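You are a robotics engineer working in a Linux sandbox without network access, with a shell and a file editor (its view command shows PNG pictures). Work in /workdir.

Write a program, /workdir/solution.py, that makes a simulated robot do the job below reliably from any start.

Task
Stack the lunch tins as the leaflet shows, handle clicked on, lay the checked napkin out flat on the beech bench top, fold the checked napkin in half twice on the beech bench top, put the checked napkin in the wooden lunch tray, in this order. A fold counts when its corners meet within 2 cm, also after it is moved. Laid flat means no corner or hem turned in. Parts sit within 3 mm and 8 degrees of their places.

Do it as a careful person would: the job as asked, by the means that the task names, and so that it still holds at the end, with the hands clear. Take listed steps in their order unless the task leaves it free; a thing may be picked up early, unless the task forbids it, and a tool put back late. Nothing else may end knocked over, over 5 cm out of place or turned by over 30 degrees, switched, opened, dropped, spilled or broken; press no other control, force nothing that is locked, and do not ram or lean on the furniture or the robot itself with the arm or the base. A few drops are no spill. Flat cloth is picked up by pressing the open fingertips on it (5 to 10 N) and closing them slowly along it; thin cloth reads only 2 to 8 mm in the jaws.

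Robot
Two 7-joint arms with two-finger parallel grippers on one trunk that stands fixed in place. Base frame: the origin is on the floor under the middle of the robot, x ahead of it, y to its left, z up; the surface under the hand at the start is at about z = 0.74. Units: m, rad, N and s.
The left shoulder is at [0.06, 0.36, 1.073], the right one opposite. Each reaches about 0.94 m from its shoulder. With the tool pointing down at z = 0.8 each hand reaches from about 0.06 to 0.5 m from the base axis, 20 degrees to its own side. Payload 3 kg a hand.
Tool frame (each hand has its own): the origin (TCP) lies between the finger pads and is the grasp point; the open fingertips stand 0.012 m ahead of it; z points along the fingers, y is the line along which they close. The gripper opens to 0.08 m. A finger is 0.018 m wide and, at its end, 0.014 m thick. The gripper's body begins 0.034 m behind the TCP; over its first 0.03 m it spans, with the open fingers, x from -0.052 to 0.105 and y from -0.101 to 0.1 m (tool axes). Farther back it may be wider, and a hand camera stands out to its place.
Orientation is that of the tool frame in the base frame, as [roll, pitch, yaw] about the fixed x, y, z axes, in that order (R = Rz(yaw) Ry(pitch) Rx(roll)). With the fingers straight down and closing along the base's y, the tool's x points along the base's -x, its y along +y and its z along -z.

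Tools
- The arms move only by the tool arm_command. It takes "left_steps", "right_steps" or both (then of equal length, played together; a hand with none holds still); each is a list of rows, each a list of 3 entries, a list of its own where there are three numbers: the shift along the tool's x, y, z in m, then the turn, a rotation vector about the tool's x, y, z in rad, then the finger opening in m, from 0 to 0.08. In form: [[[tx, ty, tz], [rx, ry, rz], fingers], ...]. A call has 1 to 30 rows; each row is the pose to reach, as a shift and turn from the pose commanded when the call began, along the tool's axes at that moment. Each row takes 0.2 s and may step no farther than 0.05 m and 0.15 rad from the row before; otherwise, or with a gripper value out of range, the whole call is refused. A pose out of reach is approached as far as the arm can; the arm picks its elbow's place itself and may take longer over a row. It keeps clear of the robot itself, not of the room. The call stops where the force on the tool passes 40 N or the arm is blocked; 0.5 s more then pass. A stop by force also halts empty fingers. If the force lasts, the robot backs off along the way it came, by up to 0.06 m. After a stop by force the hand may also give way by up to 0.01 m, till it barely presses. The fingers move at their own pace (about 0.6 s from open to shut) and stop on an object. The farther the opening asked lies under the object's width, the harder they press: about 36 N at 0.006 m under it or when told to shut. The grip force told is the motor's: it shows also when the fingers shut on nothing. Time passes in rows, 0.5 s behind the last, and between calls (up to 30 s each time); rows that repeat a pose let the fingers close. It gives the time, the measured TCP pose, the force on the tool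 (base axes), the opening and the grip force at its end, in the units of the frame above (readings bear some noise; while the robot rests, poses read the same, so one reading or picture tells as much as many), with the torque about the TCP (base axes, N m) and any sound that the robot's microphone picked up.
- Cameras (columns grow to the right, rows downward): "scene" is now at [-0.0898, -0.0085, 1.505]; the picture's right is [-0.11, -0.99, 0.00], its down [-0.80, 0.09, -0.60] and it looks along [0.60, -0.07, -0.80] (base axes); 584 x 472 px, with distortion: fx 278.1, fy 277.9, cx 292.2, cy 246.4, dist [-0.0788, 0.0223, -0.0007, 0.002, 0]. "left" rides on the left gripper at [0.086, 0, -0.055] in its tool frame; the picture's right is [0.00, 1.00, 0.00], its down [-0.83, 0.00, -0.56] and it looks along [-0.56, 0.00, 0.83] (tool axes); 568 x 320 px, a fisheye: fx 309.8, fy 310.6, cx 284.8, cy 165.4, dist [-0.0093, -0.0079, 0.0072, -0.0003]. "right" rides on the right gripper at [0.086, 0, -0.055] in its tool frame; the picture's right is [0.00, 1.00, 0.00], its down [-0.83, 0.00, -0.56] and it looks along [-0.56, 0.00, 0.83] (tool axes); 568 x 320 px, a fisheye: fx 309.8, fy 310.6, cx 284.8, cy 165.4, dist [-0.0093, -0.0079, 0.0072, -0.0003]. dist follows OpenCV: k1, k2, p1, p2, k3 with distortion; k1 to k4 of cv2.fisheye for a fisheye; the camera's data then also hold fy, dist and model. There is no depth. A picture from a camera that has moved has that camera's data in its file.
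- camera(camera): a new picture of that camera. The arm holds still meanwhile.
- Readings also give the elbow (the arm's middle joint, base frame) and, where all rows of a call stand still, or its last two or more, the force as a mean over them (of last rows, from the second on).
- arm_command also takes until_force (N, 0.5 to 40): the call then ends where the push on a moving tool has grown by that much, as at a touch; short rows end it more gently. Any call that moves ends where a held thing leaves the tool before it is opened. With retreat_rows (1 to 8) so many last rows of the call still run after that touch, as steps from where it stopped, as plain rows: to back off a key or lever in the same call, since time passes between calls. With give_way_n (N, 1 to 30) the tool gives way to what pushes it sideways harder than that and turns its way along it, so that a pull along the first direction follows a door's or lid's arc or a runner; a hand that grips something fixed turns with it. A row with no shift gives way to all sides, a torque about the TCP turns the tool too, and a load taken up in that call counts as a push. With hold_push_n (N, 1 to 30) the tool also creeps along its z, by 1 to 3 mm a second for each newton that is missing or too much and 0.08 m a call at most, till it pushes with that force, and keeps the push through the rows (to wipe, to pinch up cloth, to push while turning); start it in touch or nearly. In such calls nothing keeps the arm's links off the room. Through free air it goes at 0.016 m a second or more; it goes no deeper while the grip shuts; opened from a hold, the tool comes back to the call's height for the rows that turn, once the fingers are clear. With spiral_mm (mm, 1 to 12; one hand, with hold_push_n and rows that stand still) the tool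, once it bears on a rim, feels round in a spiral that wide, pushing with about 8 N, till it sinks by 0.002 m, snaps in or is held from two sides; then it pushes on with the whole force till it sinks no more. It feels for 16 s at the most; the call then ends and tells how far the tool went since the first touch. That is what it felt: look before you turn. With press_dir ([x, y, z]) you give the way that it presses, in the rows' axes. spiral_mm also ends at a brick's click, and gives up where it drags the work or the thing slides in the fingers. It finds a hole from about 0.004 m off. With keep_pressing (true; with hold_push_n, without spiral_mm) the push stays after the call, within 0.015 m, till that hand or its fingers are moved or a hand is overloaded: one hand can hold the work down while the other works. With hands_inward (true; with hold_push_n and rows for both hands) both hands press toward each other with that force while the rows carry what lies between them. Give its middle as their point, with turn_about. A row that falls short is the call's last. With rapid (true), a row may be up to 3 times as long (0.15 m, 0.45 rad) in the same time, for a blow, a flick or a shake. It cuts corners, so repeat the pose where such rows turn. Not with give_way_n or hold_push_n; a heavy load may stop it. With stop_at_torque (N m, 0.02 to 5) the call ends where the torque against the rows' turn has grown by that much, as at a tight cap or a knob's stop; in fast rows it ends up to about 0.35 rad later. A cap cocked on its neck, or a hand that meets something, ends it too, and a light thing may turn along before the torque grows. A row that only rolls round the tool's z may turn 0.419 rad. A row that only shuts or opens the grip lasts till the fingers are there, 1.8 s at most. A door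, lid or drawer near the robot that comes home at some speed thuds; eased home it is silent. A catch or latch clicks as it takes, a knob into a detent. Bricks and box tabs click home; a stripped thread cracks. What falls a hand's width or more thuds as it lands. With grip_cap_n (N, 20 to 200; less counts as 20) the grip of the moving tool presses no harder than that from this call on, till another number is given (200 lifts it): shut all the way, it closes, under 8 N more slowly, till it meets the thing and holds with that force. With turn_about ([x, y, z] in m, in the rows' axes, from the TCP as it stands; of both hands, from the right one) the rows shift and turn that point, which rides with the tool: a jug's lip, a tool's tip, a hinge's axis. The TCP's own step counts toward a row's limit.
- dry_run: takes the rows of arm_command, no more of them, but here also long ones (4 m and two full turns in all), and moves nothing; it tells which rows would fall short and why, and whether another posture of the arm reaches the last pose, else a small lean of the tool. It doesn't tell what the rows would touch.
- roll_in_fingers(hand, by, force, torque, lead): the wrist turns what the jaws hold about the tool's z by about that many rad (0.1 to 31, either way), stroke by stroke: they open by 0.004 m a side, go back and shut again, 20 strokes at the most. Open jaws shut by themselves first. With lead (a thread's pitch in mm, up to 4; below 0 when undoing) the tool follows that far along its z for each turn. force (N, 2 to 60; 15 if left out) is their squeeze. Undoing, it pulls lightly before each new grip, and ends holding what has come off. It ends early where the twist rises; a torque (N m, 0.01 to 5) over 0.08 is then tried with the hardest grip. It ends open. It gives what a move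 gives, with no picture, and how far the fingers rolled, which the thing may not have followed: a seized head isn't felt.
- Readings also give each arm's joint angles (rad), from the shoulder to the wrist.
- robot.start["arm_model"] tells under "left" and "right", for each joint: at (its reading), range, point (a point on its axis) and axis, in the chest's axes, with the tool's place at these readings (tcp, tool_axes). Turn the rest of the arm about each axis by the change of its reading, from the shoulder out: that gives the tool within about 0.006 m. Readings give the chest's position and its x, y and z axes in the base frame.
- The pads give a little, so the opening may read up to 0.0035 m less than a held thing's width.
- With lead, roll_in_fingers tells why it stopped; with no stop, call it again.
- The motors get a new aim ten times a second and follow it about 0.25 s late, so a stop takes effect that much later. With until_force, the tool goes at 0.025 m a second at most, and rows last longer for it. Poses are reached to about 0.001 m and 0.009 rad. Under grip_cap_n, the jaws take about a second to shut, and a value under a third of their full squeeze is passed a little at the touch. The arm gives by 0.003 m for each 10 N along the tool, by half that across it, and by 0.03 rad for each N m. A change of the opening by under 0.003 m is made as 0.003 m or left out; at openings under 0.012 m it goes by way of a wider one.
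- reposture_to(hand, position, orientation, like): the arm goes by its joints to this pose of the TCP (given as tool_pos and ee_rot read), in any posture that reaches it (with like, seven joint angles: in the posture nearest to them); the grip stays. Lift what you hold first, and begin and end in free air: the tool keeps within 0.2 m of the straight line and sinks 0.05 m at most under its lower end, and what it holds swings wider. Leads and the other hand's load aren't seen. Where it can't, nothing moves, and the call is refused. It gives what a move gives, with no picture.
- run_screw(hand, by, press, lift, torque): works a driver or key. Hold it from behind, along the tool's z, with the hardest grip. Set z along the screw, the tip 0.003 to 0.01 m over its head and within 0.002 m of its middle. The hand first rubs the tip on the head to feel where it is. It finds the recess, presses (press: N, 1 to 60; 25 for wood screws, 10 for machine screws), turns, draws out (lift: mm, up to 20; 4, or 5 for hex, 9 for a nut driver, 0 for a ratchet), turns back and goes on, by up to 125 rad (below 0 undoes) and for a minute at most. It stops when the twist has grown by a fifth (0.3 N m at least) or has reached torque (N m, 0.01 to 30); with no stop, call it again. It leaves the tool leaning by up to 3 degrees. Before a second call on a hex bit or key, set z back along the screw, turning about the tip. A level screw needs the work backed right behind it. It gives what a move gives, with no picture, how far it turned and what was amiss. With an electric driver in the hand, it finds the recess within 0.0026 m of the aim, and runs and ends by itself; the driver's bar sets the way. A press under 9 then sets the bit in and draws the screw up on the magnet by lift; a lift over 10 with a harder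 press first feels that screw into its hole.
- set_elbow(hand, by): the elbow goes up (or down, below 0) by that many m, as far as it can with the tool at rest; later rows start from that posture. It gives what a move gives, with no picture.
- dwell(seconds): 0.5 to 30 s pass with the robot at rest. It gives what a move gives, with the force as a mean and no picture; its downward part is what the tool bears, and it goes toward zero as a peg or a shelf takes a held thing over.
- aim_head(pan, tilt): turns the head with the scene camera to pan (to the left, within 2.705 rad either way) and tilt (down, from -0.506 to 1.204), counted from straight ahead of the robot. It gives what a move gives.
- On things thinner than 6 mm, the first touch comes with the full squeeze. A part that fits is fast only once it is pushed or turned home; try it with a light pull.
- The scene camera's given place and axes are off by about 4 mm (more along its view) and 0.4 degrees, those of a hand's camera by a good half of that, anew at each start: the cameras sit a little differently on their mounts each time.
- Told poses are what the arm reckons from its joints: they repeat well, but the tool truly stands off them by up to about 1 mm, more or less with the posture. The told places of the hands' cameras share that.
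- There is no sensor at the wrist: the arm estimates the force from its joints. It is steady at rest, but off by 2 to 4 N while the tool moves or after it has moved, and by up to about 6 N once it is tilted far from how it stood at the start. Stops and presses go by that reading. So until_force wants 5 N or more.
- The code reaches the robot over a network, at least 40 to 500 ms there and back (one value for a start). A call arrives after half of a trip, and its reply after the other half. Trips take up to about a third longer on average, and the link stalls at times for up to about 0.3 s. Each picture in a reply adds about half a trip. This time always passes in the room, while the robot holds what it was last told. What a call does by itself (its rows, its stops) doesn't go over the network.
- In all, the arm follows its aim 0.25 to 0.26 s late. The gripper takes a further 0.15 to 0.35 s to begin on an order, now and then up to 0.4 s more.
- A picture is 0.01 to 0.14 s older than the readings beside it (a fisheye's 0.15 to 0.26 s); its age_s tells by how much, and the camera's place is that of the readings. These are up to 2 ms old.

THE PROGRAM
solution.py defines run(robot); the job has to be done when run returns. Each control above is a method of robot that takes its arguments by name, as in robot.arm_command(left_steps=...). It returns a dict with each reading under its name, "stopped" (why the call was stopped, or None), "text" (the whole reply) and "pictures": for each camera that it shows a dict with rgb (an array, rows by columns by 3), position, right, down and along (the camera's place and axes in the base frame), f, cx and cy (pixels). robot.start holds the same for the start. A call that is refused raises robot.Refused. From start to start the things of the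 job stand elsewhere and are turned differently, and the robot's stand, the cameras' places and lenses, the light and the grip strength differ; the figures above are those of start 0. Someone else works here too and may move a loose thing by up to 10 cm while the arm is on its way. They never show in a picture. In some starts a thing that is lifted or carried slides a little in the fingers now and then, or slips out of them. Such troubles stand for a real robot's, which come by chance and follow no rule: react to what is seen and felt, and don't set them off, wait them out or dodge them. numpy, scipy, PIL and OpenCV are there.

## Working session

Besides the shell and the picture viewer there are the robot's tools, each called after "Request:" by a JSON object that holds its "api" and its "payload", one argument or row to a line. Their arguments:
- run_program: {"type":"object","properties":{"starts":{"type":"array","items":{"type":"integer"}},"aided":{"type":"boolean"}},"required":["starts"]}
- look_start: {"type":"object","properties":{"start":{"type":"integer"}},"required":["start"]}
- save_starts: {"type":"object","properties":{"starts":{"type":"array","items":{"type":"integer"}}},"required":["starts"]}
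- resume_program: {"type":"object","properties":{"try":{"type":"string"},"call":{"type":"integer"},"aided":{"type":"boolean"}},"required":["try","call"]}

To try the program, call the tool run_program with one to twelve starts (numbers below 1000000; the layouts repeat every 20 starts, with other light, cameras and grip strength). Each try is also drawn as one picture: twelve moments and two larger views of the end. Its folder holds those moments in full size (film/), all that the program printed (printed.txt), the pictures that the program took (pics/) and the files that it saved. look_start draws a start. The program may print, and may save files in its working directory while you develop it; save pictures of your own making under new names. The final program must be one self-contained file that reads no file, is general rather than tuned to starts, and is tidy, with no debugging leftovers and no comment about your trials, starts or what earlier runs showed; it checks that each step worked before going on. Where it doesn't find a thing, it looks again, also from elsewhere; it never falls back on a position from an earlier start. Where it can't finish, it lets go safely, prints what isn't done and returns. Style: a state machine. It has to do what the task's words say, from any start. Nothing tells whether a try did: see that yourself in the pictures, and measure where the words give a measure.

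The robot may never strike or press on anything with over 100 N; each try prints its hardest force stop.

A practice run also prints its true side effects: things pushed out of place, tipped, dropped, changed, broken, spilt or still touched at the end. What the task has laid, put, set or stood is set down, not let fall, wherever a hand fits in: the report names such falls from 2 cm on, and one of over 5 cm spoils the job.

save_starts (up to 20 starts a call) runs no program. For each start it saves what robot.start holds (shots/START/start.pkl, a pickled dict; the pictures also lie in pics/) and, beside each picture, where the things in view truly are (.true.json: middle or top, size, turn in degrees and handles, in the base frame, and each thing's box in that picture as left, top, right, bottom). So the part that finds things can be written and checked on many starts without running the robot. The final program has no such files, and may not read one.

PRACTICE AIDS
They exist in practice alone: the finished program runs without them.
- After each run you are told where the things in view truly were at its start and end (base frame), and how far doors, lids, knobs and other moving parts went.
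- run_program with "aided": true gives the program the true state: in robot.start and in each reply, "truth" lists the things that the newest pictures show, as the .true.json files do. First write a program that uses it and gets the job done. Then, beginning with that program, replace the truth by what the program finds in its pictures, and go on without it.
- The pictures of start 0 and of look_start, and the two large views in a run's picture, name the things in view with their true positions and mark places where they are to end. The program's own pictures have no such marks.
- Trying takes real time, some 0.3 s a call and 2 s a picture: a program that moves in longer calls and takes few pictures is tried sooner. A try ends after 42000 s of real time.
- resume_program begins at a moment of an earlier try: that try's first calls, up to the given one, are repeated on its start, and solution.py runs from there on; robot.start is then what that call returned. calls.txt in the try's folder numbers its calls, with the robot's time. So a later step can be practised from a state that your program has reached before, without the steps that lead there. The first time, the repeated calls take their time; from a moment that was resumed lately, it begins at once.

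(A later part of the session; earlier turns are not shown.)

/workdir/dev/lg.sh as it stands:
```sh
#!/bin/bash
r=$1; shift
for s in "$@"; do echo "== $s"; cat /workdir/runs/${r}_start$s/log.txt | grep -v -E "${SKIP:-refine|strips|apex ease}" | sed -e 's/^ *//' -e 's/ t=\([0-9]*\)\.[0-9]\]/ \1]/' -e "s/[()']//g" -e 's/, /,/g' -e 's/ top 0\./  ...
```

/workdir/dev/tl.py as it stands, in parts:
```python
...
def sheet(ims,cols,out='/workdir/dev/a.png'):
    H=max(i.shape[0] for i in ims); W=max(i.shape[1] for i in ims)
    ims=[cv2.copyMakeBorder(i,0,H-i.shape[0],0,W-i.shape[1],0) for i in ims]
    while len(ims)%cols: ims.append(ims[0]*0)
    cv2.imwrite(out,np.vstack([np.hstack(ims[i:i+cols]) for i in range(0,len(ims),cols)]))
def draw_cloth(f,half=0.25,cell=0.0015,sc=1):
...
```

Request:
{"api": "run_program", "payload": {
  "starts": [0,1,2,3,5,6,8,10,11,12,16,17],
  "aided": true
}}

```text
start 0: the program ran to its end; ended at 400 s after 188 calls; force stops 0; side effects: lunch napkin is still touched; picture: runs/029_start0/film.png
truly, at the start (base frame, m): green lunch carrier middle [0.414, 0.235, 0.831], turned -83.0 degrees; yellow enamel tin middle [0.37, 0.395, 0.774], turned -83.0 degrees; red enamel tin middle [0.499, 0.41, 0.774], turned -83.0 degrees; white enamel lid middle [0.543, 0.25, 0.767], turned -83.0 degrees; wooden carrier handle middle [0.596, 0.414, 0.76], turned -83.0 degrees; checked napkin middle [0.49, -0.081, 0.77], its own corners [[0.524, -0.099, 0.741], [0.477, -0.206, 0.741], [0.551, -0.085, 0.786], [0.416, 0.056, 0.768]], 20% lying open; beech bench top top [0.63, -0.08, 0.74], turned -90.0 degrees; lunch tray top [0.397, -0.402, 0.745], turned -100.0 degrees; brown prep board middle [0.474, 0.325, 0.746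], turned -83.0 degrees; lunch tins leaflet middle [0.859, 0.248, 0.873], turned -88.0 degrees; oblong dish middle [0.66, -0.51, 0.75], turned -90.0 degrees; olive soap middle [0.74, -0.51, 0.754], turned -90.0 degrees; wooden lunch tray middle [0.397, -0.402, 0.755], turned -100.0 degrees
truly, at the end (base frame, m): green lunch carrier middle [0.414, 0.235, 0.831], turned -83.0 degrees; yellow enamel tin middle [0.37, 0.395, 0.774], turned -83.0 degrees; red enamel tin middle [0.499, 0.41, 0.774], turned -83.0 degrees; white enamel lid middle [0.543, 0.25, 0.767], turned -83.0 degrees; wooden carrier handle middle [0.596, 0.414, 0.76], turned -83.0 degrees; checked napkin middle [0.54, -0.196, 0.746], its own corners [[0.413, -0.36, 0.779], [0.395, -0.048, 0.755], [0.71, -0.016, 0.741], [0.67, -0.327, 0.741]], 82% lying open; beech bench top top [0.63, -0.08, 0.74], turned -90.0 degrees; lunch tray top [0.421, -0.527, 0.745], turned -90.0 degrees; wooden lunch tray middle [0.421, -0.527, 0.755], turned -90.0 degrees; oblong dish middle [0.66, -0.51, 0.75], turned -90.0 degrees; olive soap middle [0.74, -0.51, 0.754], turned -90.0 degrees; brown prep board middle [0.474, 0.325, 0.746], turned -83.0 degrees
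fold_twice: the fold is not neat
time limit

start 1: the program ran to its end; ended at 400 s after 201 calls; force stops 0; side effects: lunch napkin is still touched; picture: runs/029_start1/film.png
truly, at the start (base frame, m): green lunch carrier middle [0.41, 0.26, 0.831], turned -91.0 degrees; yellow enamel tin middle [0.387, 0.424, 0.774], turned -91.0 degrees; red enamel tin middle [0.517, 0.422, 0.774], turned -91.0 degrees; white enamel lid middle [0.54, 0.258, 0.767], turned -91.0 degrees; wooden carrier handle middle [0.614, 0.414, 0.76], turned -91.0 degrees; checked napkin middle [0.54, -0.031, 0.77], its own corners [[0.574, -0.049, 0.741], [0.527, -0.156, 0.741], [0.601, -0.035, 0.786], [0.466, 0.106, 0.768]], 20% lying open; beech bench top top [0.68, -0.03, 0.74], turned -90.0 degrees; lunch tray top [0.461, -0.307, 0.745], turned -91.0 degrees; wooden lunch tray middle [0.461, -0.307, 0.755], turned -91.0 degrees; brown prep board middle [0.481, 0.341, 0.746], turned -91.0 degrees; oblong dish middle [0.71, -0.46, 0.75], turned -90.0 degrees
truly, at the end (base frame, m): green lunch carrier middle [0.411, 0.273, 0.831], turned -90.0 degrees; yellow enamel tin middle [0.387, 0.424, 0.774], turned -91.0 degrees; red enamel tin middle [0.517, 0.422, 0.774], turned -91.0 degrees; white enamel lid middle [0.54, 0.258, 0.767], turned -91.0 degrees; wooden carrier handle middle [0.614, 0.414, 0.76], turned -91.0 degrees; checked napkin middle [0.573, -0.275, 0.768], its own corners [[0.637, -0.259, 0.8], [0.552, -0.286, 0.74], [0.59, -0.176, 0.741], [0.514, -0.331, 0.741]], 12% lying open; beech bench top top [0.68, -0.03, 0.74], turned -90.0 degrees; lunch tray top [0.464, -0.483, 0.745], turned -90.0 degrees; oblong dish middle [0.71, -0.46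, 0.75], turned -90.0 degrees; wooden lunch tray middle [0.464, -0.483, 0.755], turned -90.0 degrees; olive soap middle [0.79, -0.46, 0.754], turned -90.0 degrees; brown prep board middle [0.481, 0.341, 0.746], turned -91.0 degrees
fold_twice: the fold is not neat
flatten: the left hand fell short
time limit

start 2: the program ran to its end; ended at 401 s after 177 calls; force stops 4, the hardest at 50 N; side effects: lunch napkin is still touched; picture: runs/029_start2/film.png
truly, at the start (base frame, m): green lunch carrier middle [0.475, 0.181, 0.831], turned -91.0 degrees; yellow enamel tin middle [0.452, 0.345, 0.774], turned -91.0 degrees; red enamel tin middle [0.582, 0.343, 0.774], turned -91.0 degrees; white enamel lid middle [0.605, 0.179, 0.767], turned -91.0 degrees; wooden carrier handle middle [0.705, 0.379, 0.76], turned -100.0 degrees; checked napkin middle [0.599, -0.127, 0.767], its own corners [[0.626, -0.131, 0.741], [0.565, -0.235, 0.741], [0.661, -0.127, 0.769], [0.559, 0.03, 0.774]], 19% lying open; beech bench top top [0.73, -0.13, 0.74], turned -90.0 degrees; lunch tray top [0.516, -0.381, 0.745], turned -73.0 degrees; wooden lunch tray middle [0.516, -0.381, 0.755], turned -73.0 degrees; brown prep board middle [0.546, 0.262, 0.746], turned -91.0 degrees; lunch tins leaflet middle [0.883, 0.221, 0.873], turned -104.0 degrees
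truly, at the end (base frame, m): green lunch carrier middle [0.475, 0.181, 0.831], turned -91.0 degrees; yellow enamel tin middle [0.452, 0.345, 0.774], turned -91.0 degrees; red enamel tin middle [0.582, 0.343, 0.774], turned -91.0 degrees; white enamel lid middle [0.605, 0.179, 0.767], turned -91.0 degrees; wooden carrier handle middle [0.705, 0.379, 0.76], turned -100.0 degrees; checked napkin middle [0.506, -0.193, 0.747], its own corners [[0.387, -0.123, 0.754], [0.679, -0.044, 0.754], [0.373, -0.116, 0.741], [0.493, -0.411, 0.755]], 42% lying open; beech bench top top [0.73, -0.13, 0.74], turned -90.0 degrees; lunch tray top [0.829, 0.005, 0.745], turned 86.0 degrees; brown prep board middle [0.546, 0.262, 0.746], turned -91.0 degrees; wooden lunch tray middle [0.829, 0.005, 0.755], turned 86.0 degrees; wooden urn handle middle [0.5, -0.207, 0.357], turned -90.0 degrees; wooden urn handle middle [0.5, -0.132, 0.357], turned -90.0 degrees; brass tap key middle [0.5, -0.042, 0.367], turned -90.0 degrees
flatten: no opposite corners were caught
flatten: stopped in row 4 (right hand): the force on the tool passed its limit 
flatten: the napkin's far end is not to be seen
flatten: the napkin's far end is not to be seen
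flatten: stopped in row 4 (right hand): the force on the tool passed its limit 
flatten: stopped in row 4 (right hand): the force on the tool passed its limit 
time limit

start 3: the program ran to its end; ended at 401 s after 165 calls; force stops 0; side effects: none; picture: runs/029_start3/film.png
truly, at the start (base frame, m): green lunch carrier middle [0.406, 0.277, 0.831], turned -100.0 degrees; yellow enamel tin middle [0.41, 0.442, 0.774], turned -100.0 degrees; red enamel tin middle [0.538, 0.42, 0.774], turned -100.0 degrees; white enamel lid middle [0.534, 0.254, 0.767], turned -100.0 degrees; wooden carrier handle middle [0.632, 0.397, 0.76], turned -100.0 degrees; checked napkin middle [0.54, -0.031, 0.77], its own corners [[0.574, -0.049, 0.741], [0.527, -0.156, 0.741], [0.601, -0.035, 0.786], [0.466, 0.106, 0.768]], 20% lying open; beech bench top top [0.68, -0.03, 0.74], turned -90.0 degrees; lunch tray top [0.459, -0.394, 0.745], turned -98.0 degrees; brown prep board middle [0.489, 0.345, 0.746], turned -100.0 degrees; wooden lunch tray middle [0.459, -0.394, 0.755], turned -98.0 degrees; oblong dish middle [0.71, -0.46, 0.75], turned -90.0 degrees; olive soap middle [0.79, -0.46, 0.754], turned -90.0 degrees; lunch tins leaflet middle [0.916, 0.236, 0.873], turned -101.0 degrees
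truly, at the end (base frame, m): green lunch carrier middle [0.406, 0.277, 0.831], turned -100.0 degrees; yellow enamel tin middle [0.41, 0.442, 0.774], turned -100.0 degrees; red enamel tin middle [0.538, 0.42, 0.774], turned -100.0 degrees; white enamel lid middle [0.534, 0.254, 0.767], turned -100.0 degrees; wooden carrier handle middle [0.632, 0.397, 0.76], turned -100.0 degrees; checked napkin middle [0.582, -0.282, 0.756], its own corners [[0.515, -0.247, 0.741], [0.606, -0.373, 0.774], [0.543, -0.306, 0.744], [0.56, -0.164, 0.749]], 26% lying open; beech bench top top [0.68, -0.03, 0.74], turned -90.0 degrees; lunch tray top [0.47, -0.503, 0.745], turned -90.0 degrees; oblong dish middle [0.71, -0.46, 0.75], turned -90.0 degrees; wooden lunch tray middle [0.47, -0.503, 0.755], turned -90.0 degrees; olive soap middle [0.79, -0.46, 0.754], turned -90.0 degrees; brown prep board middle [0.489, 0.345, 0.746], turned -100.0 degrees
flatten: the napkin was not caught
time limit

start 5: the program ran to its end; ended at 401 s after 180 calls; force stops 0; side effects: lunch napkin is still touched; picture: runs/029_start5/film.png
truly, at the start (base frame, m): green lunch carrier middle [0.426, 0.211, 0.831], turned -89.0 degrees; yellow enamel tin middle [0.399, 0.375, 0.774], turned -89.0 degrees; red enamel tin middle [0.529, 0.377, 0.774], turned -89.0 degrees; white enamel lid middle [0.556, 0.213, 0.767], turned -89.0 degrees; wooden carrier handle middle [0.647, 0.412, 0.76], turned -82.0 degrees; checked napkin middle [0.54, -0.081, 0.77], its own corners [[0.574, -0.099, 0.741], [0.527, -0.206, 0.741], [0.601, -0.085, 0.786], [0.466, 0.056, 0.768]], 20% lying open; beech bench top top [0.68, -0.08, 0.74], turned -90.0 degrees; lunch tray top [0.482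, -0.365, 0.745], turned -80.0 degrees; wooden lunch tray middle [0.482, -0.365, 0.755], turned -80.0 degrees; brown prep board middle [0.495, 0.294, 0.746], turned -89.0 degrees
truly, at the end (base frame, m): green lunch carrier middle [0.426, 0.211, 0.831], turned -89.0 degrees; yellow enamel tin middle [0.399, 0.375, 0.774], turned -89.0 degrees; red enamel tin middle [0.529, 0.377, 0.774], turned -89.0 degrees; white enamel lid middle [0.556, 0.213, 0.767], turned -89.0 degrees; wooden carrier handle middle [0.647, 0.412, 0.76], turned -82.0 degrees; checked napkin middle [0.591, -0.317, 0.768], its own corners [[0.584, -0.383, 0.741], [0.529, -0.094, 0.753], [0.595, -0.33, 0.743], [0.655, -0.513, 0.851]], 47% lying open; beech bench top top [0.68, -0.08, 0.74], turned -90.0 degrees; lunch tray top [0.466, -0.546, 0.745], turned -90.0 degrees; oblong dish middle [0.71, -0.51, 0.75], turned -90.0 degrees; olive soap middle [0.79, -0.51, 0.754], turned -90.0 degrees; wooden lunch tray middle [0.466, -0.546, 0.755], turned -90.0 degrees; brown prep board middle [0.495, 0.294, 0.746], turned -89.0 degrees
fold_twice: the fold is not neat
time limit

start 6: the program ran to its end; ended at 403 s after 200 calls; force stops 0; side effects: lunch napkin is still touched; picture: runs/029_start6/film.png
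truly, at the start (base frame, m): green lunch carrier middle [0.408, 0.322, 0.831], turned -96.0 degrees; yellow enamel tin middle [0.402, 0.488, 0.774], turned -96.0 degrees; red enamel tin middle [0.531, 0.474, 0.774], turned -96.0 degrees; white enamel lid middle [0.538, 0.308, 0.767], turned -96.0 degrees; wooden carrier handle middle [0.627, 0.456, 0.76], turned -96.0 degrees; checked napkin middle [0.54, 0.019, 0.77], its own corners [[0.574, 0.001, 0.741], [0.527, -0.106, 0.741], [0.601, 0.015, 0.786], [0.466, 0.156, 0.768]], 20% lying open; beech bench top top [0.68, 0.02, 0.74], turned -90.0 degrees; lunch tray top [0.46, -0.256, 0.745], turned -106.0 degrees; wooden lunch tray middle [0.46, -0.256, 0.755], turned -106.0 degrees; brown prep board middle [0.487, 0.396, 0.746], turned -96.0 degrees
truly, at the end (base frame, m): green lunch carrier middle [0.408, 0.322, 0.831], turned -96.0 degrees; yellow enamel tin middle [0.402, 0.488, 0.774], turned -96.0 degrees; red enamel tin middle [0.531, 0.474, 0.774], turned -96.0 degrees; white enamel lid middle [0.538, 0.308, 0.767], turned -96.0 degrees; wooden carrier handle middle [0.627, 0.456, 0.76], turned -96.0 degrees; checked napkin middle [0.571, -0.054, 0.742], its own corners [[0.472, 0.093, 0.744], [0.739, -0.056, 0.741], [0.754, -0.069, 0.743], [0.465, 0.093, 0.741]], 46% lying open; beech bench top top [0.68, 0.02, 0.74], turned -90.0 degrees; lunch tray top [0.47, -0.447, 0.745], turned -90.0 degrees; wooden lunch tray middle [0.47, -0.447, 0.755], turned -90.0 degrees; oblong dish middle [0.71, -0.41, 0.75], turned -90.0 degrees; olive soap middle [0.79, -0.41, 0.754], turned -90.0 degrees; brown prep board middle [0.487, 0.396, 0.746], turned -96.0 degrees; wooden urn handle middle [0.45, -0.057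, 0.357], turned -90.0 degrees; wooden urn handle middle [0.45, 0.018, 0.357], turned -90.0 degrees
fold_twice: the fold is not neat
time limit

start 8: the program ran to its end; ended at 402 s after 168 calls; force stops 0; side effects: lunch napkin is still touched; picture: runs/029_start8/film.png
truly, at the start (base frame, m): green lunch carrier middle [0.478, 0.193, 0.831], turned -96.0 degrees; yellow enamel tin middle [0.47, 0.358, 0.774], turned -96.0 degrees; red enamel tin middle [0.599, 0.345, 0.774], turned -96.0 degrees; white enamel lid middle [0.608, 0.18, 0.767], turned -96.0 degrees; wooden carrier handle middle [0.695, 0.328, 0.76], turned -96.0 degrees; checked napkin middle [0.59, -0.131, 0.77], its own corners [[0.624, -0.149, 0.741], [0.577, -0.256, 0.741], [0.651, -0.135, 0.786], [0.516, 0.006, 0.768]], 20% lying open; beech bench top top [0.73, -0.13, 0.74], turned -90.0 degrees; lunch tray top [0.497, -0.469, 0.745], turned -92.0 degrees; brown prep board middle [0.556, 0.267, 0.746], turned -96.0 degrees; wooden lunch tray middle [0.497, -0.469, 0.755], turned -92.0 degrees; oblong dish middle [0.76, -0.56, 0.75], turned -90.0 degrees
truly, at the end (base frame, m): green lunch carrier middle [0.505, 0.236, 0.831], turned -95.0 degrees; yellow enamel tin middle [0.47, 0.358, 0.774], turned -96.0 degrees; red enamel tin middle [0.599, 0.345, 0.774], turned -96.0 degrees; white enamel lid middle [0.608, 0.18, 0.767], turned -96.0 degrees; wooden carrier handle middle [0.695, 0.328, 0.76], turned -96.0 degrees; checked napkin middle [0.576, -0.153, 0.744], its own corners [[0.744, -0.195, 0.741], [0.477, -0.005, 0.751], [0.528, -0.003, 0.743], [0.741, -0.18, 0.754]], 44% lying open; beech bench top top [0.73, -0.13, 0.74], turned -90.0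 degrees; lunch tray top [0.517, -0.505, 0.745], turned -90.0 degrees; wooden lunch tray middle [0.517, -0.505, 0.755], turned -90.0 degrees; brown prep board middle [0.556, 0.267, 0.746], turned -96.0 degrees; wooden urn handle middle [0.5, -0.207, 0.357], turned -90.0 degrees; wooden urn handle middle [0.5, -0.132, 0.357], turned -90.0 degrees; oblong dish middle [0.76, -0.56, 0.75], turned -90.0 degrees; lunch tins leaflet middle [0.958, 0.166, 0.873], turned -90.0 degrees; brass samovar foot middle [0.61, 0.097, 0.366], turned -90.0 degrees
fold_twice: the fold is not neat
time limit

start 10: the program ran to its end; ended at 400 s after 204 calls; force stops 0; side effects: none; picture: runs/029_start10/film.png
truly, at the start (base frame, m): green lunch carrier middle [0.339, 0.278, 0.831], turned -87.0 degrees; yellow enamel tin middle [0.305, 0.441, 0.774], turned -87.0 degrees; red enamel tin middle [0.435, 0.448, 0.774], turned -87.0 degrees; white enamel lid middle [0.468, 0.285, 0.767], turned -87.0 degrees; wooden carrier handle middle [0.554, 0.426, 0.76], turned -92.0 degrees; checked napkin middle [0.44, -0.031, 0.77], its own corners [[0.474, -0.049, 0.741], [0.427, -0.156, 0.741], [0.501, -0.035, 0.786], [0.366, 0.106, 0.768]], 20% lying open; beech bench top top [0.58, -0.03, 0.74], turned -90.0 degrees; lunch tray top [0.359, -0.342, 0.745], turned -98.0 degrees; brown prep board middle [0.404, 0.364, 0.746], turned -87.0 degrees; lunch tins leaflet middle [0.776, 0.318, 0.873], turned -79.0 degrees; wooden lunch tray middle [0.359, -0.342, 0.755], turned -98.0 degrees; oblong dish middle [0.61, -0.46, 0.75], turned -90.0 degrees; olive soap middle [0.69, -0.46, 0.754], turned -90.0 degrees
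truly, at the end (base frame, m): green lunch carrier middle [0.339, 0.278, 0.831], turned -87.0 degrees; yellow enamel tin middle [0.305, 0.441, 0.774], turned -87.0 degrees; red enamel tin middle [0.435, 0.448, 0.774], turned -87.0 degrees; white enamel lid middle [0.468, 0.285, 0.767], turned -87.0 degrees; wooden carrier handle middle [0.554, 0.426, 0.76], turned -92.0 degrees; checked napkin middle [0.58, -0.125, 0.745], its own corners [[0.471, -0.249, 0.742], [0.648, -0.242, 0.744], [0.784, 0.012, 0.746], [0.442, 0.048, 0.741]], 70% lying open; beech bench top top [0.58, -0.03, 0.74], turned -90.0 degrees; lunch tray top [0.393, -0.502, 0.745], turned -90.0 degrees; lunch tins leaflet middle [0.776, 0.318, 0.873], turned -79.0 degrees; brown prep board middle [0.404, 0.364, 0.746], turned -87.0 degrees
fold_twice: the fold is not neat
time limit

start 11: the program ran to its end; ended at 403 s after 183 calls; force stops 0; side effects: lunch napkin is still touched; picture: runs/029_start11/film.png
truly, at the start (base frame, m): green lunch carrier middle [0.381, 0.25, 0.831], turned -92.0 degrees; yellow enamel tin middle [0.363, 0.415, 0.774], turned -92.0 degrees; red enamel tin middle [0.493, 0.41, 0.774], turned -92.0 degrees; white enamel lid middle [0.511, 0.245, 0.767], turned -92.0 degrees; wooden carrier handle middle [0.589, 0.399, 0.76], turned -92.0 degrees; checked napkin middle [0.49, -0.081, 0.77], its own corners [[0.524, -0.099, 0.741], [0.477, -0.206, 0.741], [0.551, -0.085, 0.786], [0.416, 0.056, 0.768]], 20% lying open; beech bench top top [0.63, -0.08, 0.74], turned -90.0 degrees; lunch tray top [0.439, -0.404, 0.745], turned -75.0 degrees; lunch tins leaflet middle [0.787, 0.247, 0.873], turned -106.0 degrees; wooden lunch tray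 middle [0.439, -0.404, 0.755], turned -75.0 degrees; oblong dish middle [0.66, -0.51, 0.75], turned -90.0 degrees; olive soap middle [0.74, -0.51, 0.754], turned -90.0 degrees; brown prep board middle [0.455, 0.329, 0.746], turned -92.0 degrees
truly, at the end (base frame, m): green lunch carrier middle [0.381, 0.25, 0.831], turned -92.0 degrees; yellow enamel tin middle [0.363, 0.415, 0.774], turned -92.0 degrees; red enamel tin middle [0.493, 0.41, 0.774], turned -92.0 degrees; white enamel lid middle [0.511, 0.245, 0.767], turned -92.0 degrees; wooden carrier handle middle [0.589, 0.399, 0.76], turned -92.0 degrees; checked napkin middle [0.312, -0.181, 0.928], its own corners [[0.31, -0.196, 0.771], [0.295, -0.365, 0.965], [0.309, -0.159, 0.773], [0.311, 0.027, 0.97]], 21% lying open; beech bench top top [0.63, -0.08, 0.74], turned -90.0 degrees; lunch tray top [0.421, -0.544, 0.745], turned -90.0 degrees; wooden lunch tray middle [0.421, -0.544, 0.755], turned -90.0 degrees; brown prep board middle [0.455, 0.329, 0.746], turned -92.0 degrees
fold_twice: the fold is not neat
time limit

start 12: the program ran to its end; ended at 401 s after 183 calls; force stops 1, the hardest at 40 N; side effects: none; picture: runs/029_start12/film.png
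truly, at the start (base frame, m): green lunch carrier middle [0.491, 0.247, 0.831], turned -89.0 degrees; yellow enamel tin middle [0.462, 0.41, 0.774], turned -89.0 degrees; red enamel tin middle [0.592, 0.413, 0.774], turned -89.0 degrees; white enamel lid middle [0.621, 0.25, 0.767], turned -89.0 degrees; wooden carrier handle middle [0.689, 0.409, 0.76], turned -89.0 degrees; checked napkin middle [0.591, -0.078, 0.768], its own corners [[0.624, -0.098, 0.74], [0.57, -0.19, 0.741], [0.64, -0.076, 0.782], [0.575, 0.037, 0.774]], 16% lying open; beech bench top top [0.73, -0.08, 0.74], turned -90.0 degrees; lunch tray top [0.531, -0.352, 0.745], turned -64.0 degrees; brown prep board middle [0.559, 0.33, 0.746], turned -89.0 degrees; lunch tins leaflet middle [0.866, 0.293, 0.873], turned -85.0 degrees; wooden lunch tray middle [0.531, -0.352, 0.755], turned -64.0 degrees
truly, at the end (base frame, m): green lunch carrier middle [0.491, 0.247, 0.831], turned -89.0 degrees; yellow enamel tin middle [0.462, 0.41, 0.774], turned -89.0 degrees; red enamel tin middle [0.592, 0.413, 0.774], turned -89.0 degrees; white enamel lid middle [0.621, 0.25, 0.767], turned -89.0 degrees; wooden carrier handle middle [0.689, 0.409, 0.76], turned -89.0 degrees; checked napkin middle [0.579, -0.153, 0.752], its own corners [[0.475, -0.018, 0.749], [0.589, -0.016, 0.742], [0.621, -0.269, 0.793], [0.559, -0.325, 0.75]], 32% lying open; beech bench top top [0.73, -0.08, 0.74], turned -90.0 degrees; lunch tray top [0.517, -0.527, 0.745], turned -90.0 degrees; wooden lunch tray middle [0.517, -0.527, 0.755], turned -90.0 degrees; oblong dish middle [0.76, -0.51, 0.75], turned -90.0 degrees; olive soap middle [0.84, -0.51, 0.754], turned -90.0 degrees; brown prep board middle [0.559, 0.33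, 0.746], turned -89.0 degrees
fold_twice: the left hand fell short
flatten: stopped in row 16 (left hand): the force on the tool passed its limit 
time limit

start 16: the program ran to its end; ended at 402 s after 198 calls; force stops 0; side effects: none; picture: runs/029_start16/film.png
truly, at the start (base frame, m): green lunch carrier middle [0.47, 0.163, 0.831], turned -89.0 degrees; yellow enamel tin middle [0.442, 0.326, 0.774], turned -89.0 degrees; red enamel tin middle [0.572, 0.328, 0.774], turned -89.0 degrees; white enamel lid middle [0.6, 0.165, 0.767], turned -89.0 degrees; wooden carrier handle middle [0.669, 0.323, 0.76], turned -89.0 degrees; checked napkin middle [0.603, -0.111, 0.766], its own corners [[0.625, -0.138, 0.741], [0.563, -0.227, 0.743], [0.643, -0.166, 0.746], [0.608, 0.007, 0.741]], 18% lying open; beech bench top top [0.73, -0.13, 0.74], turned -90.0 degrees; lunch tray top [0.524, -0.388, 0.745], turned -66.0 degrees; wooden lunch tray middle [0.524, -0.388, 0.755], turned -66.0 degrees; brown prep board middle [0.538, 0.246, 0.746], turned -89.0 degrees; oblong dish middle [0.76, -0.56, 0.75], turned -90.0 degrees; lunch tins leaflet middle [0.966, 0.115, 0.873], turned -81.0 degrees; olive soap middle [0.84, -0.56, 0.754], turned -90.0 degrees
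truly, at the end (base frame, m): green lunch carrier middle [0.47, 0.163, 0.831], turned -89.0 degrees; yellow enamel tin middle [0.442, 0.326, 0.774], turned -89.0 degrees; red enamel tin middle [0.572, 0.328, 0.774], turned -89.0 degrees; white enamel lid middle [0.6, 0.165, 0.767], turned -89.0 degrees; wooden carrier handle middle [0.669, 0.323, 0.76], turned -89.0 degrees; checked napkin middle [0.544, -0.107, 0.748], its own corners [[0.534, -0.27, 0.741], [0.543, -0.129, 0.741], [0.683, -0.066, 0.741], [0.692, -0.078, 0.755]], 35% lying open; beech bench top top [0.73, -0.13, 0.74], turned -90.0 degrees; lunch tray top [0.513, -0.584, 0.745], turned -90.0 degrees; brown prep board middle [0.538, 0.246, 0.746], turned -89.0 degrees; lunch tins leaflet middle [0.966, 0.115, 0.873], turned -81.0 degrees
time limit

start 17: the program ran to its end; ended at 401 s after 172 calls; force stops 0; side effects: lunch napkin is still touched; picture: runs/029_start17/film.png
truly, at the start (base frame, m): green lunch carrier middle [0.475, 0.208, 0.831], turned -90.0 degrees; yellow enamel tin middle [0.45, 0.372, 0.774], turned -90.0 degrees; red enamel tin middle [0.58, 0.372, 0.774], turned -90.0 degrees; white enamel lid middle [0.605, 0.208, 0.767], turned -90.0 degrees; wooden carrier handle middle [0.71, 0.435, 0.759], turned -6.0 degrees; checked napkin middle [0.589, -0.078, 0.769], its own corners [[0.627, -0.094, 0.741], [0.568, -0.186, 0.74], [0.641, -0.068, 0.795], [0.518, 0.058, 0.772]], 19% lying open; beech bench top top [0.73, -0.08, 0.74], turned -90.0 degrees; lunch tray top [0.522, -0.345, 0.745], turned -65.0 degrees; brown prep board middle [0.545, 0.29, 0.746], turned -90.0 degrees; wooden lunch tray middle [0.522, -0.345, 0.755], turned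 -65.0 degrees; lunch tins leaflet middle [0.956, 0.276, 0.873], turned -85.0 degrees
truly, at the end (base frame, m): green lunch carrier middle [0.476, 0.211, 0.831], turned -90.0 degrees; yellow enamel tin middle [0.45, 0.372, 0.774], turned -90.0 degrees; red enamel tin middle [0.58, 0.372, 0.774], turned -90.0 degrees; white enamel lid middle [0.605, 0.208, 0.767], turned -90.0 degrees; wooden carrier handle middle [0.71, 0.435, 0.759], turned -6.0 degrees; checked napkin middle [0.59, -0.331, 0.759], its own corners [[0.591, -0.233, 0.74], [0.627, -0.365, 0.74], [0.643, -0.411, 0.741], [0.522, -0.266, 0.75]], 16% lying open; beech bench top top [0.73, -0.08, 0.74], turned -90.0 degrees; lunch tray top [0.513, -0.539, 0.745], turned -90.0 degrees; oblong dish middle [0.76, -0.51, 0.75], turned -90.0 degrees; wooden lunch tray middle [0.513, -0.539, 0.755], turned -90.0 degrees; olive soap middle [0.84, -0.51, 0.754], turned -90.0 degrees; brown prep board middle [0.545, 0.29, 0.746], turned -90.0 degrees; wooden urn handle middle [0.5, -0.157, 0.357], turned -90.0 degrees; wooden urn handle middle [0.5, -0.082, 0.357], turned -90.0 degrees
fold_twice: stopped in row 9 (left hand): the arm was blocked; the commanded pose 
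flatten: the napkin's far end is not to be seen
flatten: the napkin's far end is not to be seen
flatten: the napkin's far end is not to be seen
time limit
```

```bash
cd /workdir
for s in 0 1 5 6 8 10 11; do echo "== $s $(head -1 runs/029_start$s/log.txt)"; awk '/## fold_once/{f=1} f{print} /TROUBLE/{if(f)exit}' runs/029_start$s/log.txt | grep -v "border\|plan\|##\|astride\|close_look\|hung" | sed -e 's/^ *//' -e "s/[()']//g" -e 's/, /,/g' -e 's/ top 0\./ ^/' -e 's/ t=[0-9.]*\]/]/' -e 's/open //' | cut -c1-120 | head -24; done
```

```text
== 0 variant 0 0.025 0.06 8
[69] press [l,1.9,14.1,10,r,2.2,13.0,10]
[70] pinched 0.88 ^760 [[708,-367,0],[694,-13,0],[384,-32,0],[397,-383,10]]
[73] hoist 0.10 ^938 [[800,-81,20],[498,96,16],[500,89,18],[788,-101,20]] P7,23
[78] folded 0.51 ^755 [[760,-148,0],[454,28,0],[457,21,0],[763,-154,0]] P6,7
folded [-2,1,1,-1] 1.0069
[85] press [l,1.9,16.1,8,r,2.2,14.8,7]
[86] pinched 0.46 ^761 [[742,-137,0],[469,12,0],[460,6,0],[754,-156,0]] P10,22
[89] hoist 0.15 ^924 [[364,-99,5],[329,-127,7],[398,-157,0],[535,-203,0]] P44,67
[97] folded 0.34 ^770 [[408,-60,0],[411,-66,0],[427,-197,2],[574,-176,0]] P6,131
folded [52,45,1,78] 1.3265
TROUBLE the fold is not neat []
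== 1 variant 0.005 0.006 0.05 8
[124] press [l,1.6,13.5,10,r,2.0,14.0,11]
[125] pinched 0.90 ^757 [[744,-256,0],[684,85,12],[383,49,0],[438,-302,0]]
[128] hoist 0.11 ^931 [[816,-60,16],[531,136,25],[511,131,22],[807,-60,19]] P9,20
[133] folded 0.51 ^756 [[762,-124,0],[472,63,12],[453,64,0],[755,-121,0]] P7,22
folded [5,2,11,2] 1.0433
[140] press [l,2.0,15.2,10,r,1.8,15.9,8]
[141] pinched 0.46 ^762 [[742,-110,0],[492,52,12],[464,56,0],[745,-122,1]] P12,30
[144] hoist 0.15 ^923 [[367,-75,6],[357,-119,15],[387,-200,0],[540,-168,9]] P46,87
[152] folded 0.35 ^778 [[416,-31,2],[431,-36,14],[471,-212,4],[580,-141,2]] P19,130
folded [59,39,61,85] 1.4372
TROUBLE the fold is not neat []
== 5 variant 0.005 0.006 0.05 8
[57] press [l,1.9,13.3,8,r,1.9,13.7,10]
[58] pinched 0.85 ^760 [[724,-368,0],[446,-368,0],[419,-21,7],[728,-13,0]]
[61] hoist 0.11 ^934 [[795,-160,38],[780,-143,29],[507,58,20],[526,68,15]] P22,24
[66] folded 0.51 ^756 [[754,-224,2],[741,-207,9],[466,6,0],[481,2,0]] P15,22
folded [6,-6,8,3] 1.0078
[73] press [l,1.9,15.5,8,r,1.9,15.4,7]
[74] pinched 0.45 ^770 [[740,-204,9],[738,-201,8],[470,-4,0],[501,-10,0]] P3,31
[77] hoist 0.14 ^922 [[359,-126,5],[553,-201,10],[415,-191,0],[351,-126,8]] P8,85
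[85] folded 0.33 ^775 [[427,-33,0],[584,-185,2],[508,-291,0],[419,-56,0]] P24,130
folded [97,7,54,-1] 1.3385
TROUBLE the fold is not neat []
== 6 variant 0 0.016 0.05 5
[57] press [l,2.1,14.1,10,r,2.1,13.0,11]
[58] pinched 0.89 ^760 [[729,-269,0],[421,-262,0],[424,87,9],[731,81,13]]
[61] hoist 0.10 ^934 [[637,-285,15],[628,-285,19],[323,-138,17],[335,-111,18]] P9,29
[66] folded 0.51 ^755 [[668,-235,0],[665,-234,0],[365,-64,14],[361,-60,2]] P3,13
folded [0,-1,0,2] 1.0097
[73] press [l,1.8,16.0,3,r,2.1,15.4,5]
[74] pinched 0.46 ^765 [[665,-226,0],[650,-224,0],[382,-77,12],[370,-62,2]] P15,21
[77] hoist 0.15 ^923 [[469,-5,0],[455,-151,11],[436,-181,11],[359,-62,4]] P35,123
[85] folded 0.33 ^775 [[481,-2,-1],[521,-108,4],[529,-114,12],[362,-33,2]] P12,113
folded [42,30,35,40] 1.2988
TROUBLE the fold is not neat []
== 8 variant 0 0.025 0.06 8
[61] press [l,2.0,13.4,12,r,2.0,13.4,9]
[62] pinched 0.88 ^758 [[730,-335,0],[421,-331,0],[430,19,5],[733,18,11]]
[65] hoist 0.10 ^934 [[811,-120,17],[810,-120,20],[516,63,18],[524,84,19]] P3,22
[70] folded 0.50 ^757 [[764,-184,3],[766,-192,5],[481,19,0],[477,21,11]] P8,11
folded [-5,0,3,0] 1.0017
[77] press [l,2.0,15.6,7,r,6.3,15.1,8]
[78] pinched 0.46 ^759 [[747,-168,1],[753,-187,15],[484,10,0],[495,6,13]] P17,24
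[81] hoist 0.14 ^921 [[680,-137,6],[622,-235,14],[570,-111,11],[663,-125,2]] P21,94
[89] folded 0.32 ^779 [[632,-47,0],[586,-173,10],[561,-86,0],[624,-60,0]] P15,68
folded [17,19,25,74] 1.2723
TROUBLE the fold is not neat []
== 10 variant 0.005 0.006 0.05 8
[57] press [l,1.8,13.3,9,r,2.2,13.6,10]
[58] pinched 0.89 ^758 [[776,-282,5],[469,-300,0],[451,46,10],[759,70,0]]
[61] hoist 0.10 ^933 [[790,-70,16],[788,-78,17],[498,101,18],[495,116,17]] P8,15
[66] folded 0.50 ^759 [[759,-118,2],[761,-124,2],[455,43,0],[453,53,1]] P6,10
folded [0,2,4,-8] 0.9931
[73] press [l,2.2,15.0,8,r,1.8,15.3,9]
[74] pinched 0.46 ^762 [[742,-109,0],[750,-125,7],[461,37,0],[479,46,0]] P19,20
[77] hoist 0.15 ^926 [[317,-16,10],[502,-151,7],[361,-99,2],[312,-44,7]] P28,73
[85] folded 0.34 ^774 [[370,32,0],[534,-127,-1],[398,-81,0],[364,28,1]] P7,114
folded [73,-4,50,70] 1.3737
TROUBLE the fold is not neat []
== 11 variant 0 0.016 0.05 5
[131] press [l,1.6,13.7,11,r,2.3,13.6,8]
[132] pinched 0.86 ^758 [[452,-25,0],[735,-47,7],[717,-399,3],[414,-366,10]]
[135] hoist 0.11 ^931 [[529,98,39],[547,102,8],[804,-133,17],[784,-133,27]] P22,36
[140] folded 0.51 ^764 [[452,6,0],[486,31,8],[754,-188,23],[743,-186,0]] P25,42
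folded [6,2,11,0] 1.0395
[147] press [l,2.0,15.6,4,r,2.0,15.3,4]
[148] pinched 0.46 ^760 [[442,-7,0],[493,16,7],[738,-171,19],[730,-167,0]] P21,56
[151] hoist 0.14 ^925 [[397,-183,0],[335,-120,7],[328,-110,8],[520,-214,4]] P12,88
[159] folded 0.35 ^776 [[433,-217,0],[390,-64,3],[388,-56,1],[547,-188,0]] P8,117
folded [67,30,47,67] 1.3848
TROUBLE the fold is not neat []
```

```bash
cd /workdir
ls -l --time-style=+%H:%M runs/029_start{0,6,17}/log.txt runs/029_start0/003_run.pkl runs/029_start17/003_run.pkl| awk '{print $6,$7}'
for s in 0 1 2 3 5 6 8 10 11 12 16 17; do echo "== $s: $(grep -E "flatten open|TROUBLE|## fold|span|stopped" runs/029_start$s/log.txt | sed -E -e 's/^ *\[([0-9]+) t=([0-9]+).*flatten open ([0-9.]+).*/\1:\3/' -e 's/ *span 0\.(..).*/s\1/' -e 's/## fold_(.).*/F\1/' -e 's/TROUBLE (.{22}).*/<\1>/' -e 's/.*stopped in.*/STOP/' | tr '\n' ' ')"; done
```

```text
18:02 runs/029_start0/003_run.pkl
18:50 runs/029_start0/log.txt
18:01 runs/029_start17/003_run.pkl
18:51 runs/029_start17/log.txt
18:44 runs/029_start6/log.txt
== 0: 18:0.20 s26 s39 62:0.97 Fo Ft <the fold is not neat [> 104:0.34 s37 145:0.28 s27 s38 
== 1: 18:0.20 s40 51:0.72 68:0.85 84:0.84 100:0.83 117:1.00 Fo Ft <the fold is not neat [> 159:0.35 s38 <the left hand fell sho> 190:0.20 s23 
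== 2: 18:0.19 s30 s25 s23 <no opposite corners we> 58:0.19 STOP STOP 70:0.20 STOP <the napkin's far end i> 90:0.15 <the napkin's far end i> 108:0.18 s31 s36 153:0.46 STOP STOP 163:0.46 STOP STOP 173:0.46 
== 3: 18:0.20 s39 60:0.44 <the napkin was not cau> 72:0.44 s40 104:0.81 121:0.98 138:0.98 s37 s33 
== 5: 18:0.20 s41 50:0.98 Fo Ft <the fold is not neat [> 92:0.33 s29 s36 137:0.46 s43 171:0.51 
== 6: 18:0.20 s40 50:0.97 Fo Ft <the fold is not neat [> 92:0.33 s40 125:0.93 142:0.98 159:0.94 177:0.97 Fo Ft 
== 8: 22:0.20 s40 54:0.97 Fo Ft <the fold is not neat [> 96:0.32 s40 128:0.61 145:0.96 Fo Ft 
== 10: 18:0.20 s40 50:0.97 Fo Ft <the fold is not neat [> 92:0.34 s38 125:0.88 s41 158:0.92 s38 201:0.70 
== 11: 18:0.20 s40 58:0.93 s40 91:0.95 s41 124:0.98 Fo Ft <the fold is not neat [> 166:0.35 s38 
== 12: 18:0.17 s32 s21 s39 73:0.97 Fo Ft <the left hand fell sho> 129:0.20 s29 s31 s33 STOP STOP 
== 16: 18:0.18 s38 52:0.44 s36 s35 96:0.88 113:0.89 130:0.92 147:0.91 164:0.99 Fo Ft 
== 17: 18:0.20 s39 50:0.96 67:0.99 Fo Ft STOP STOP 103:0.18 <the napkin's far end i> 120:0.14 <the napkin's far end i> 138:0.14 <the napkin's far end i> 155:0.17 s26 
```

```bash
cd /workdir; for s in 2 3; do SKIP="plan|##|survey|tray|berth|locate|close_look" W=118 dev/lg.sh 029 $s | head -38; done
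```

```text
== 2
variant 0 0.016 0.05 5
[18 41] flatten open 0.19 ^818 [[626,-131,0],[565,-240,0],[661,-127,28],[559,30,33]] P45,124
flat? 0.1919 0.0 0.352 0
[24 t=55] press [r,1.5,14.8,9]
[28 65] far_end open 0.31 ^875 [[596,-336,0],[694,-546,90],[539,-427,0],[637,-232,2]] P107,111
span 0.3042
[35 t=81] press [r,4.2,13.3,9]
[39 92] far_end open 0.25 ^878 [[592,-383,0],[609,-323,0],[559,-417,5],[648,-512,108]] P47,62
span 0.2533
[46 t=107] press [r,3.0,14.5,8]
[50 117] far_end open 0.21 ^884 [[605,-411,30],[653,-500,80],[602,-296,10],[611,-285,2]] P16,112
span 0.2327
TROUBLE no opposite corners were caught []
[58 134] flatten open 0.19 ^812 [[590,-418,1],[625,-418,33],[604,-292,2],[616,-280,1]] P16,47
flat? 0.193 0.0 0.352 0
[65 147] stopped in row 4 right hand: the force on the tool passed its limit at 45 N the reading
TROUBLE stopped in row 4 right hand: the force on the tool passed its limit at 45 N the readings are from []
[70 158] flatten open 0.20 ^805 [[584,-417,1],[621,-421,30],[606,-293,2],[619,-279,1]] P19,47
flat? 0.1959 0.0 0.352 0
[78 t=172] press [r,8.0,17.0,6]
[78 172] stopped in row 5 right hand: the force on the tool passed its limit at 50 N the reading
[83 185] far_end open 0.15 ^915 [[649,-520,113],[606,-460,122],[574,-410,0],[570,-391,0]] P19,74
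TROUBLE the napkins far end is not to be seen []
[90 204] flatten open 0.15 ^807 [[544,-213,2],[537,-140,37],[469,-174,0],[530,-147,-1]] S84
flat? 0.1495 0.0 0.352 0
[96 t=217] press [r,7.6,18.5,9]
[101 229] far_end open 0.14 ^906 [[791,-559,102],[721,-573,145],[686,-586,0],[640,-526,0]] P75,83
TROUBLE the napkins far end is not to be seen []
[108 246] flatten open 0.18 ^803 [[711,-249,0],[636,-247,36],[608,-340,0],[596,-300,0]] P41,75
flat? 0.1825 0.0 0.352 0
[114 t=259] press [r,9.9,14.4,10]
[119 271] far_end open 0.37 ^880 [[632,-429,6],[660,-494,105],[599,-311,0],[540,-215,11]] P113,121
span 0.3128
[126 t=286] press [r,2.3,13.5,8]
[130 296] far_end open 0.37 ^873 [[510,-385,0],[544,-139,9],[524,-350,26],[652,-520,132]] P45,212
span 0.3688
[134 t=305] press [l,11.0,17.5,7]
== 3
variant 0 0.025 0.06 8
[18 43] flatten open 0.20 ^825 [[574,-49,0],[527,-156,0],[601,-35,45],[466,106,27]] P54,116
flat? 0.1949 0.0 0.352 0
[24 t=58] press [r,2.0,13.5,8]
[28 69] far_end open 0.47 ^869 [[533,-208,18],[636,-447,112],[568,-279,0],[451,-76,19]] P81,155
span 0.3971
[32 t=80] press [l,2.0,13.5,7]
[39 96] take_apex open 0.45 ^785 [[454,-75,0],[642,-304,29],[454,-70,1],[736,122,14]] P5,297
[43 t=106] press [l,3.7,14.2,8]
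[49 114] take_apex open 0.44 ^785 [[456,-76,0],[641,-303,29],[453,-70,0],[730,121,12]] P6,294
[53 t=125] press [l,4.4,14.2,8]
[60 141] flatten open 0.44 ^773 [[363,46,0],[387,-269,23],[355,53,13],[687,30,14]] P16,316
flat? 0.4342 0.0 0.352 0
[66 t=155] press [r,0.0,12.1,8]
TROUBLE the napkin was not caught []
[72 169] flatten open 0.44 ^774 [[363,46,0],[389,-266,29],[355,53,13],[687,30,14]] P16,314
flat? 0.4313 0.0 0.352 0
[78 t=183] press [r,2.4,13.3,34]
[82 194] far_end open 0.32 ^874 [[565,-270,4],[639,-445,132],[564,-300,0],[579,-39,0]] P30,209
span 0.4034
[86 t=205] press [l,2.0,12.4,7]
[93 220] take_apex open 0.44 ^796 [[423,-85,0],[582,-337,48],[406,-99,0],[710,71,1]] P22,299
[97 t=230] press [l,2.0,14.2,7]
[104 246] flatten open 0.81 ^776 [[678,-184,1],[358,-248,32],[355,59,3],[699,47,0]]
flat? 0.8102 0.0 0.352 1
[111 t=263] press [r,2.0,13.4,7]
[114 t=270] press [l,1.7,13.6,6]
[121 287] flatten open 0.98 ^756 [[373,-323,0],[378,10,0],[697,51,4],[711,-287,0]]
flat? 0.9713 0.7956 0.0219 2
[128 t=303] press [r,2.0,13.2,8]
[131 t=310] press [l,1.7,13.6,7]
[138 326] flatten open 0.98 ^755 [[374,-314,0],[389,17,0],[706,48,10],[716,-290,0]]
flat? 0.9723 0.866 0.0225 0
[144 t=343] press [r,2.0,13.7,7]
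[149 356] far_end open 0.36 ^868 [[653,-348,0],[377,-161,0],[602,-269,0],[654,-467,116]] P94,166
span 0.3709
[156 t=376] press [r,9.5,13.2,8]
```

```bash
cd /workdir/dev; python3 - <<'E'
from tl import *
R='/workdir/runs/029_start'
L=[(1,51),(1,68),(1,84),(1,100),(3,121),(3,138),(10,125),(10,158),(11,58),(11,91),(16,96),(16,113),(16,130),(16,147),(6,125),(6,142),(6,159),(17,50)]
sheet([draw_cloth(R+'%d/%03d_flatten.pkl'%k,0.24,0.0016) for k in L],6)
E
```

```text
(no output)
```

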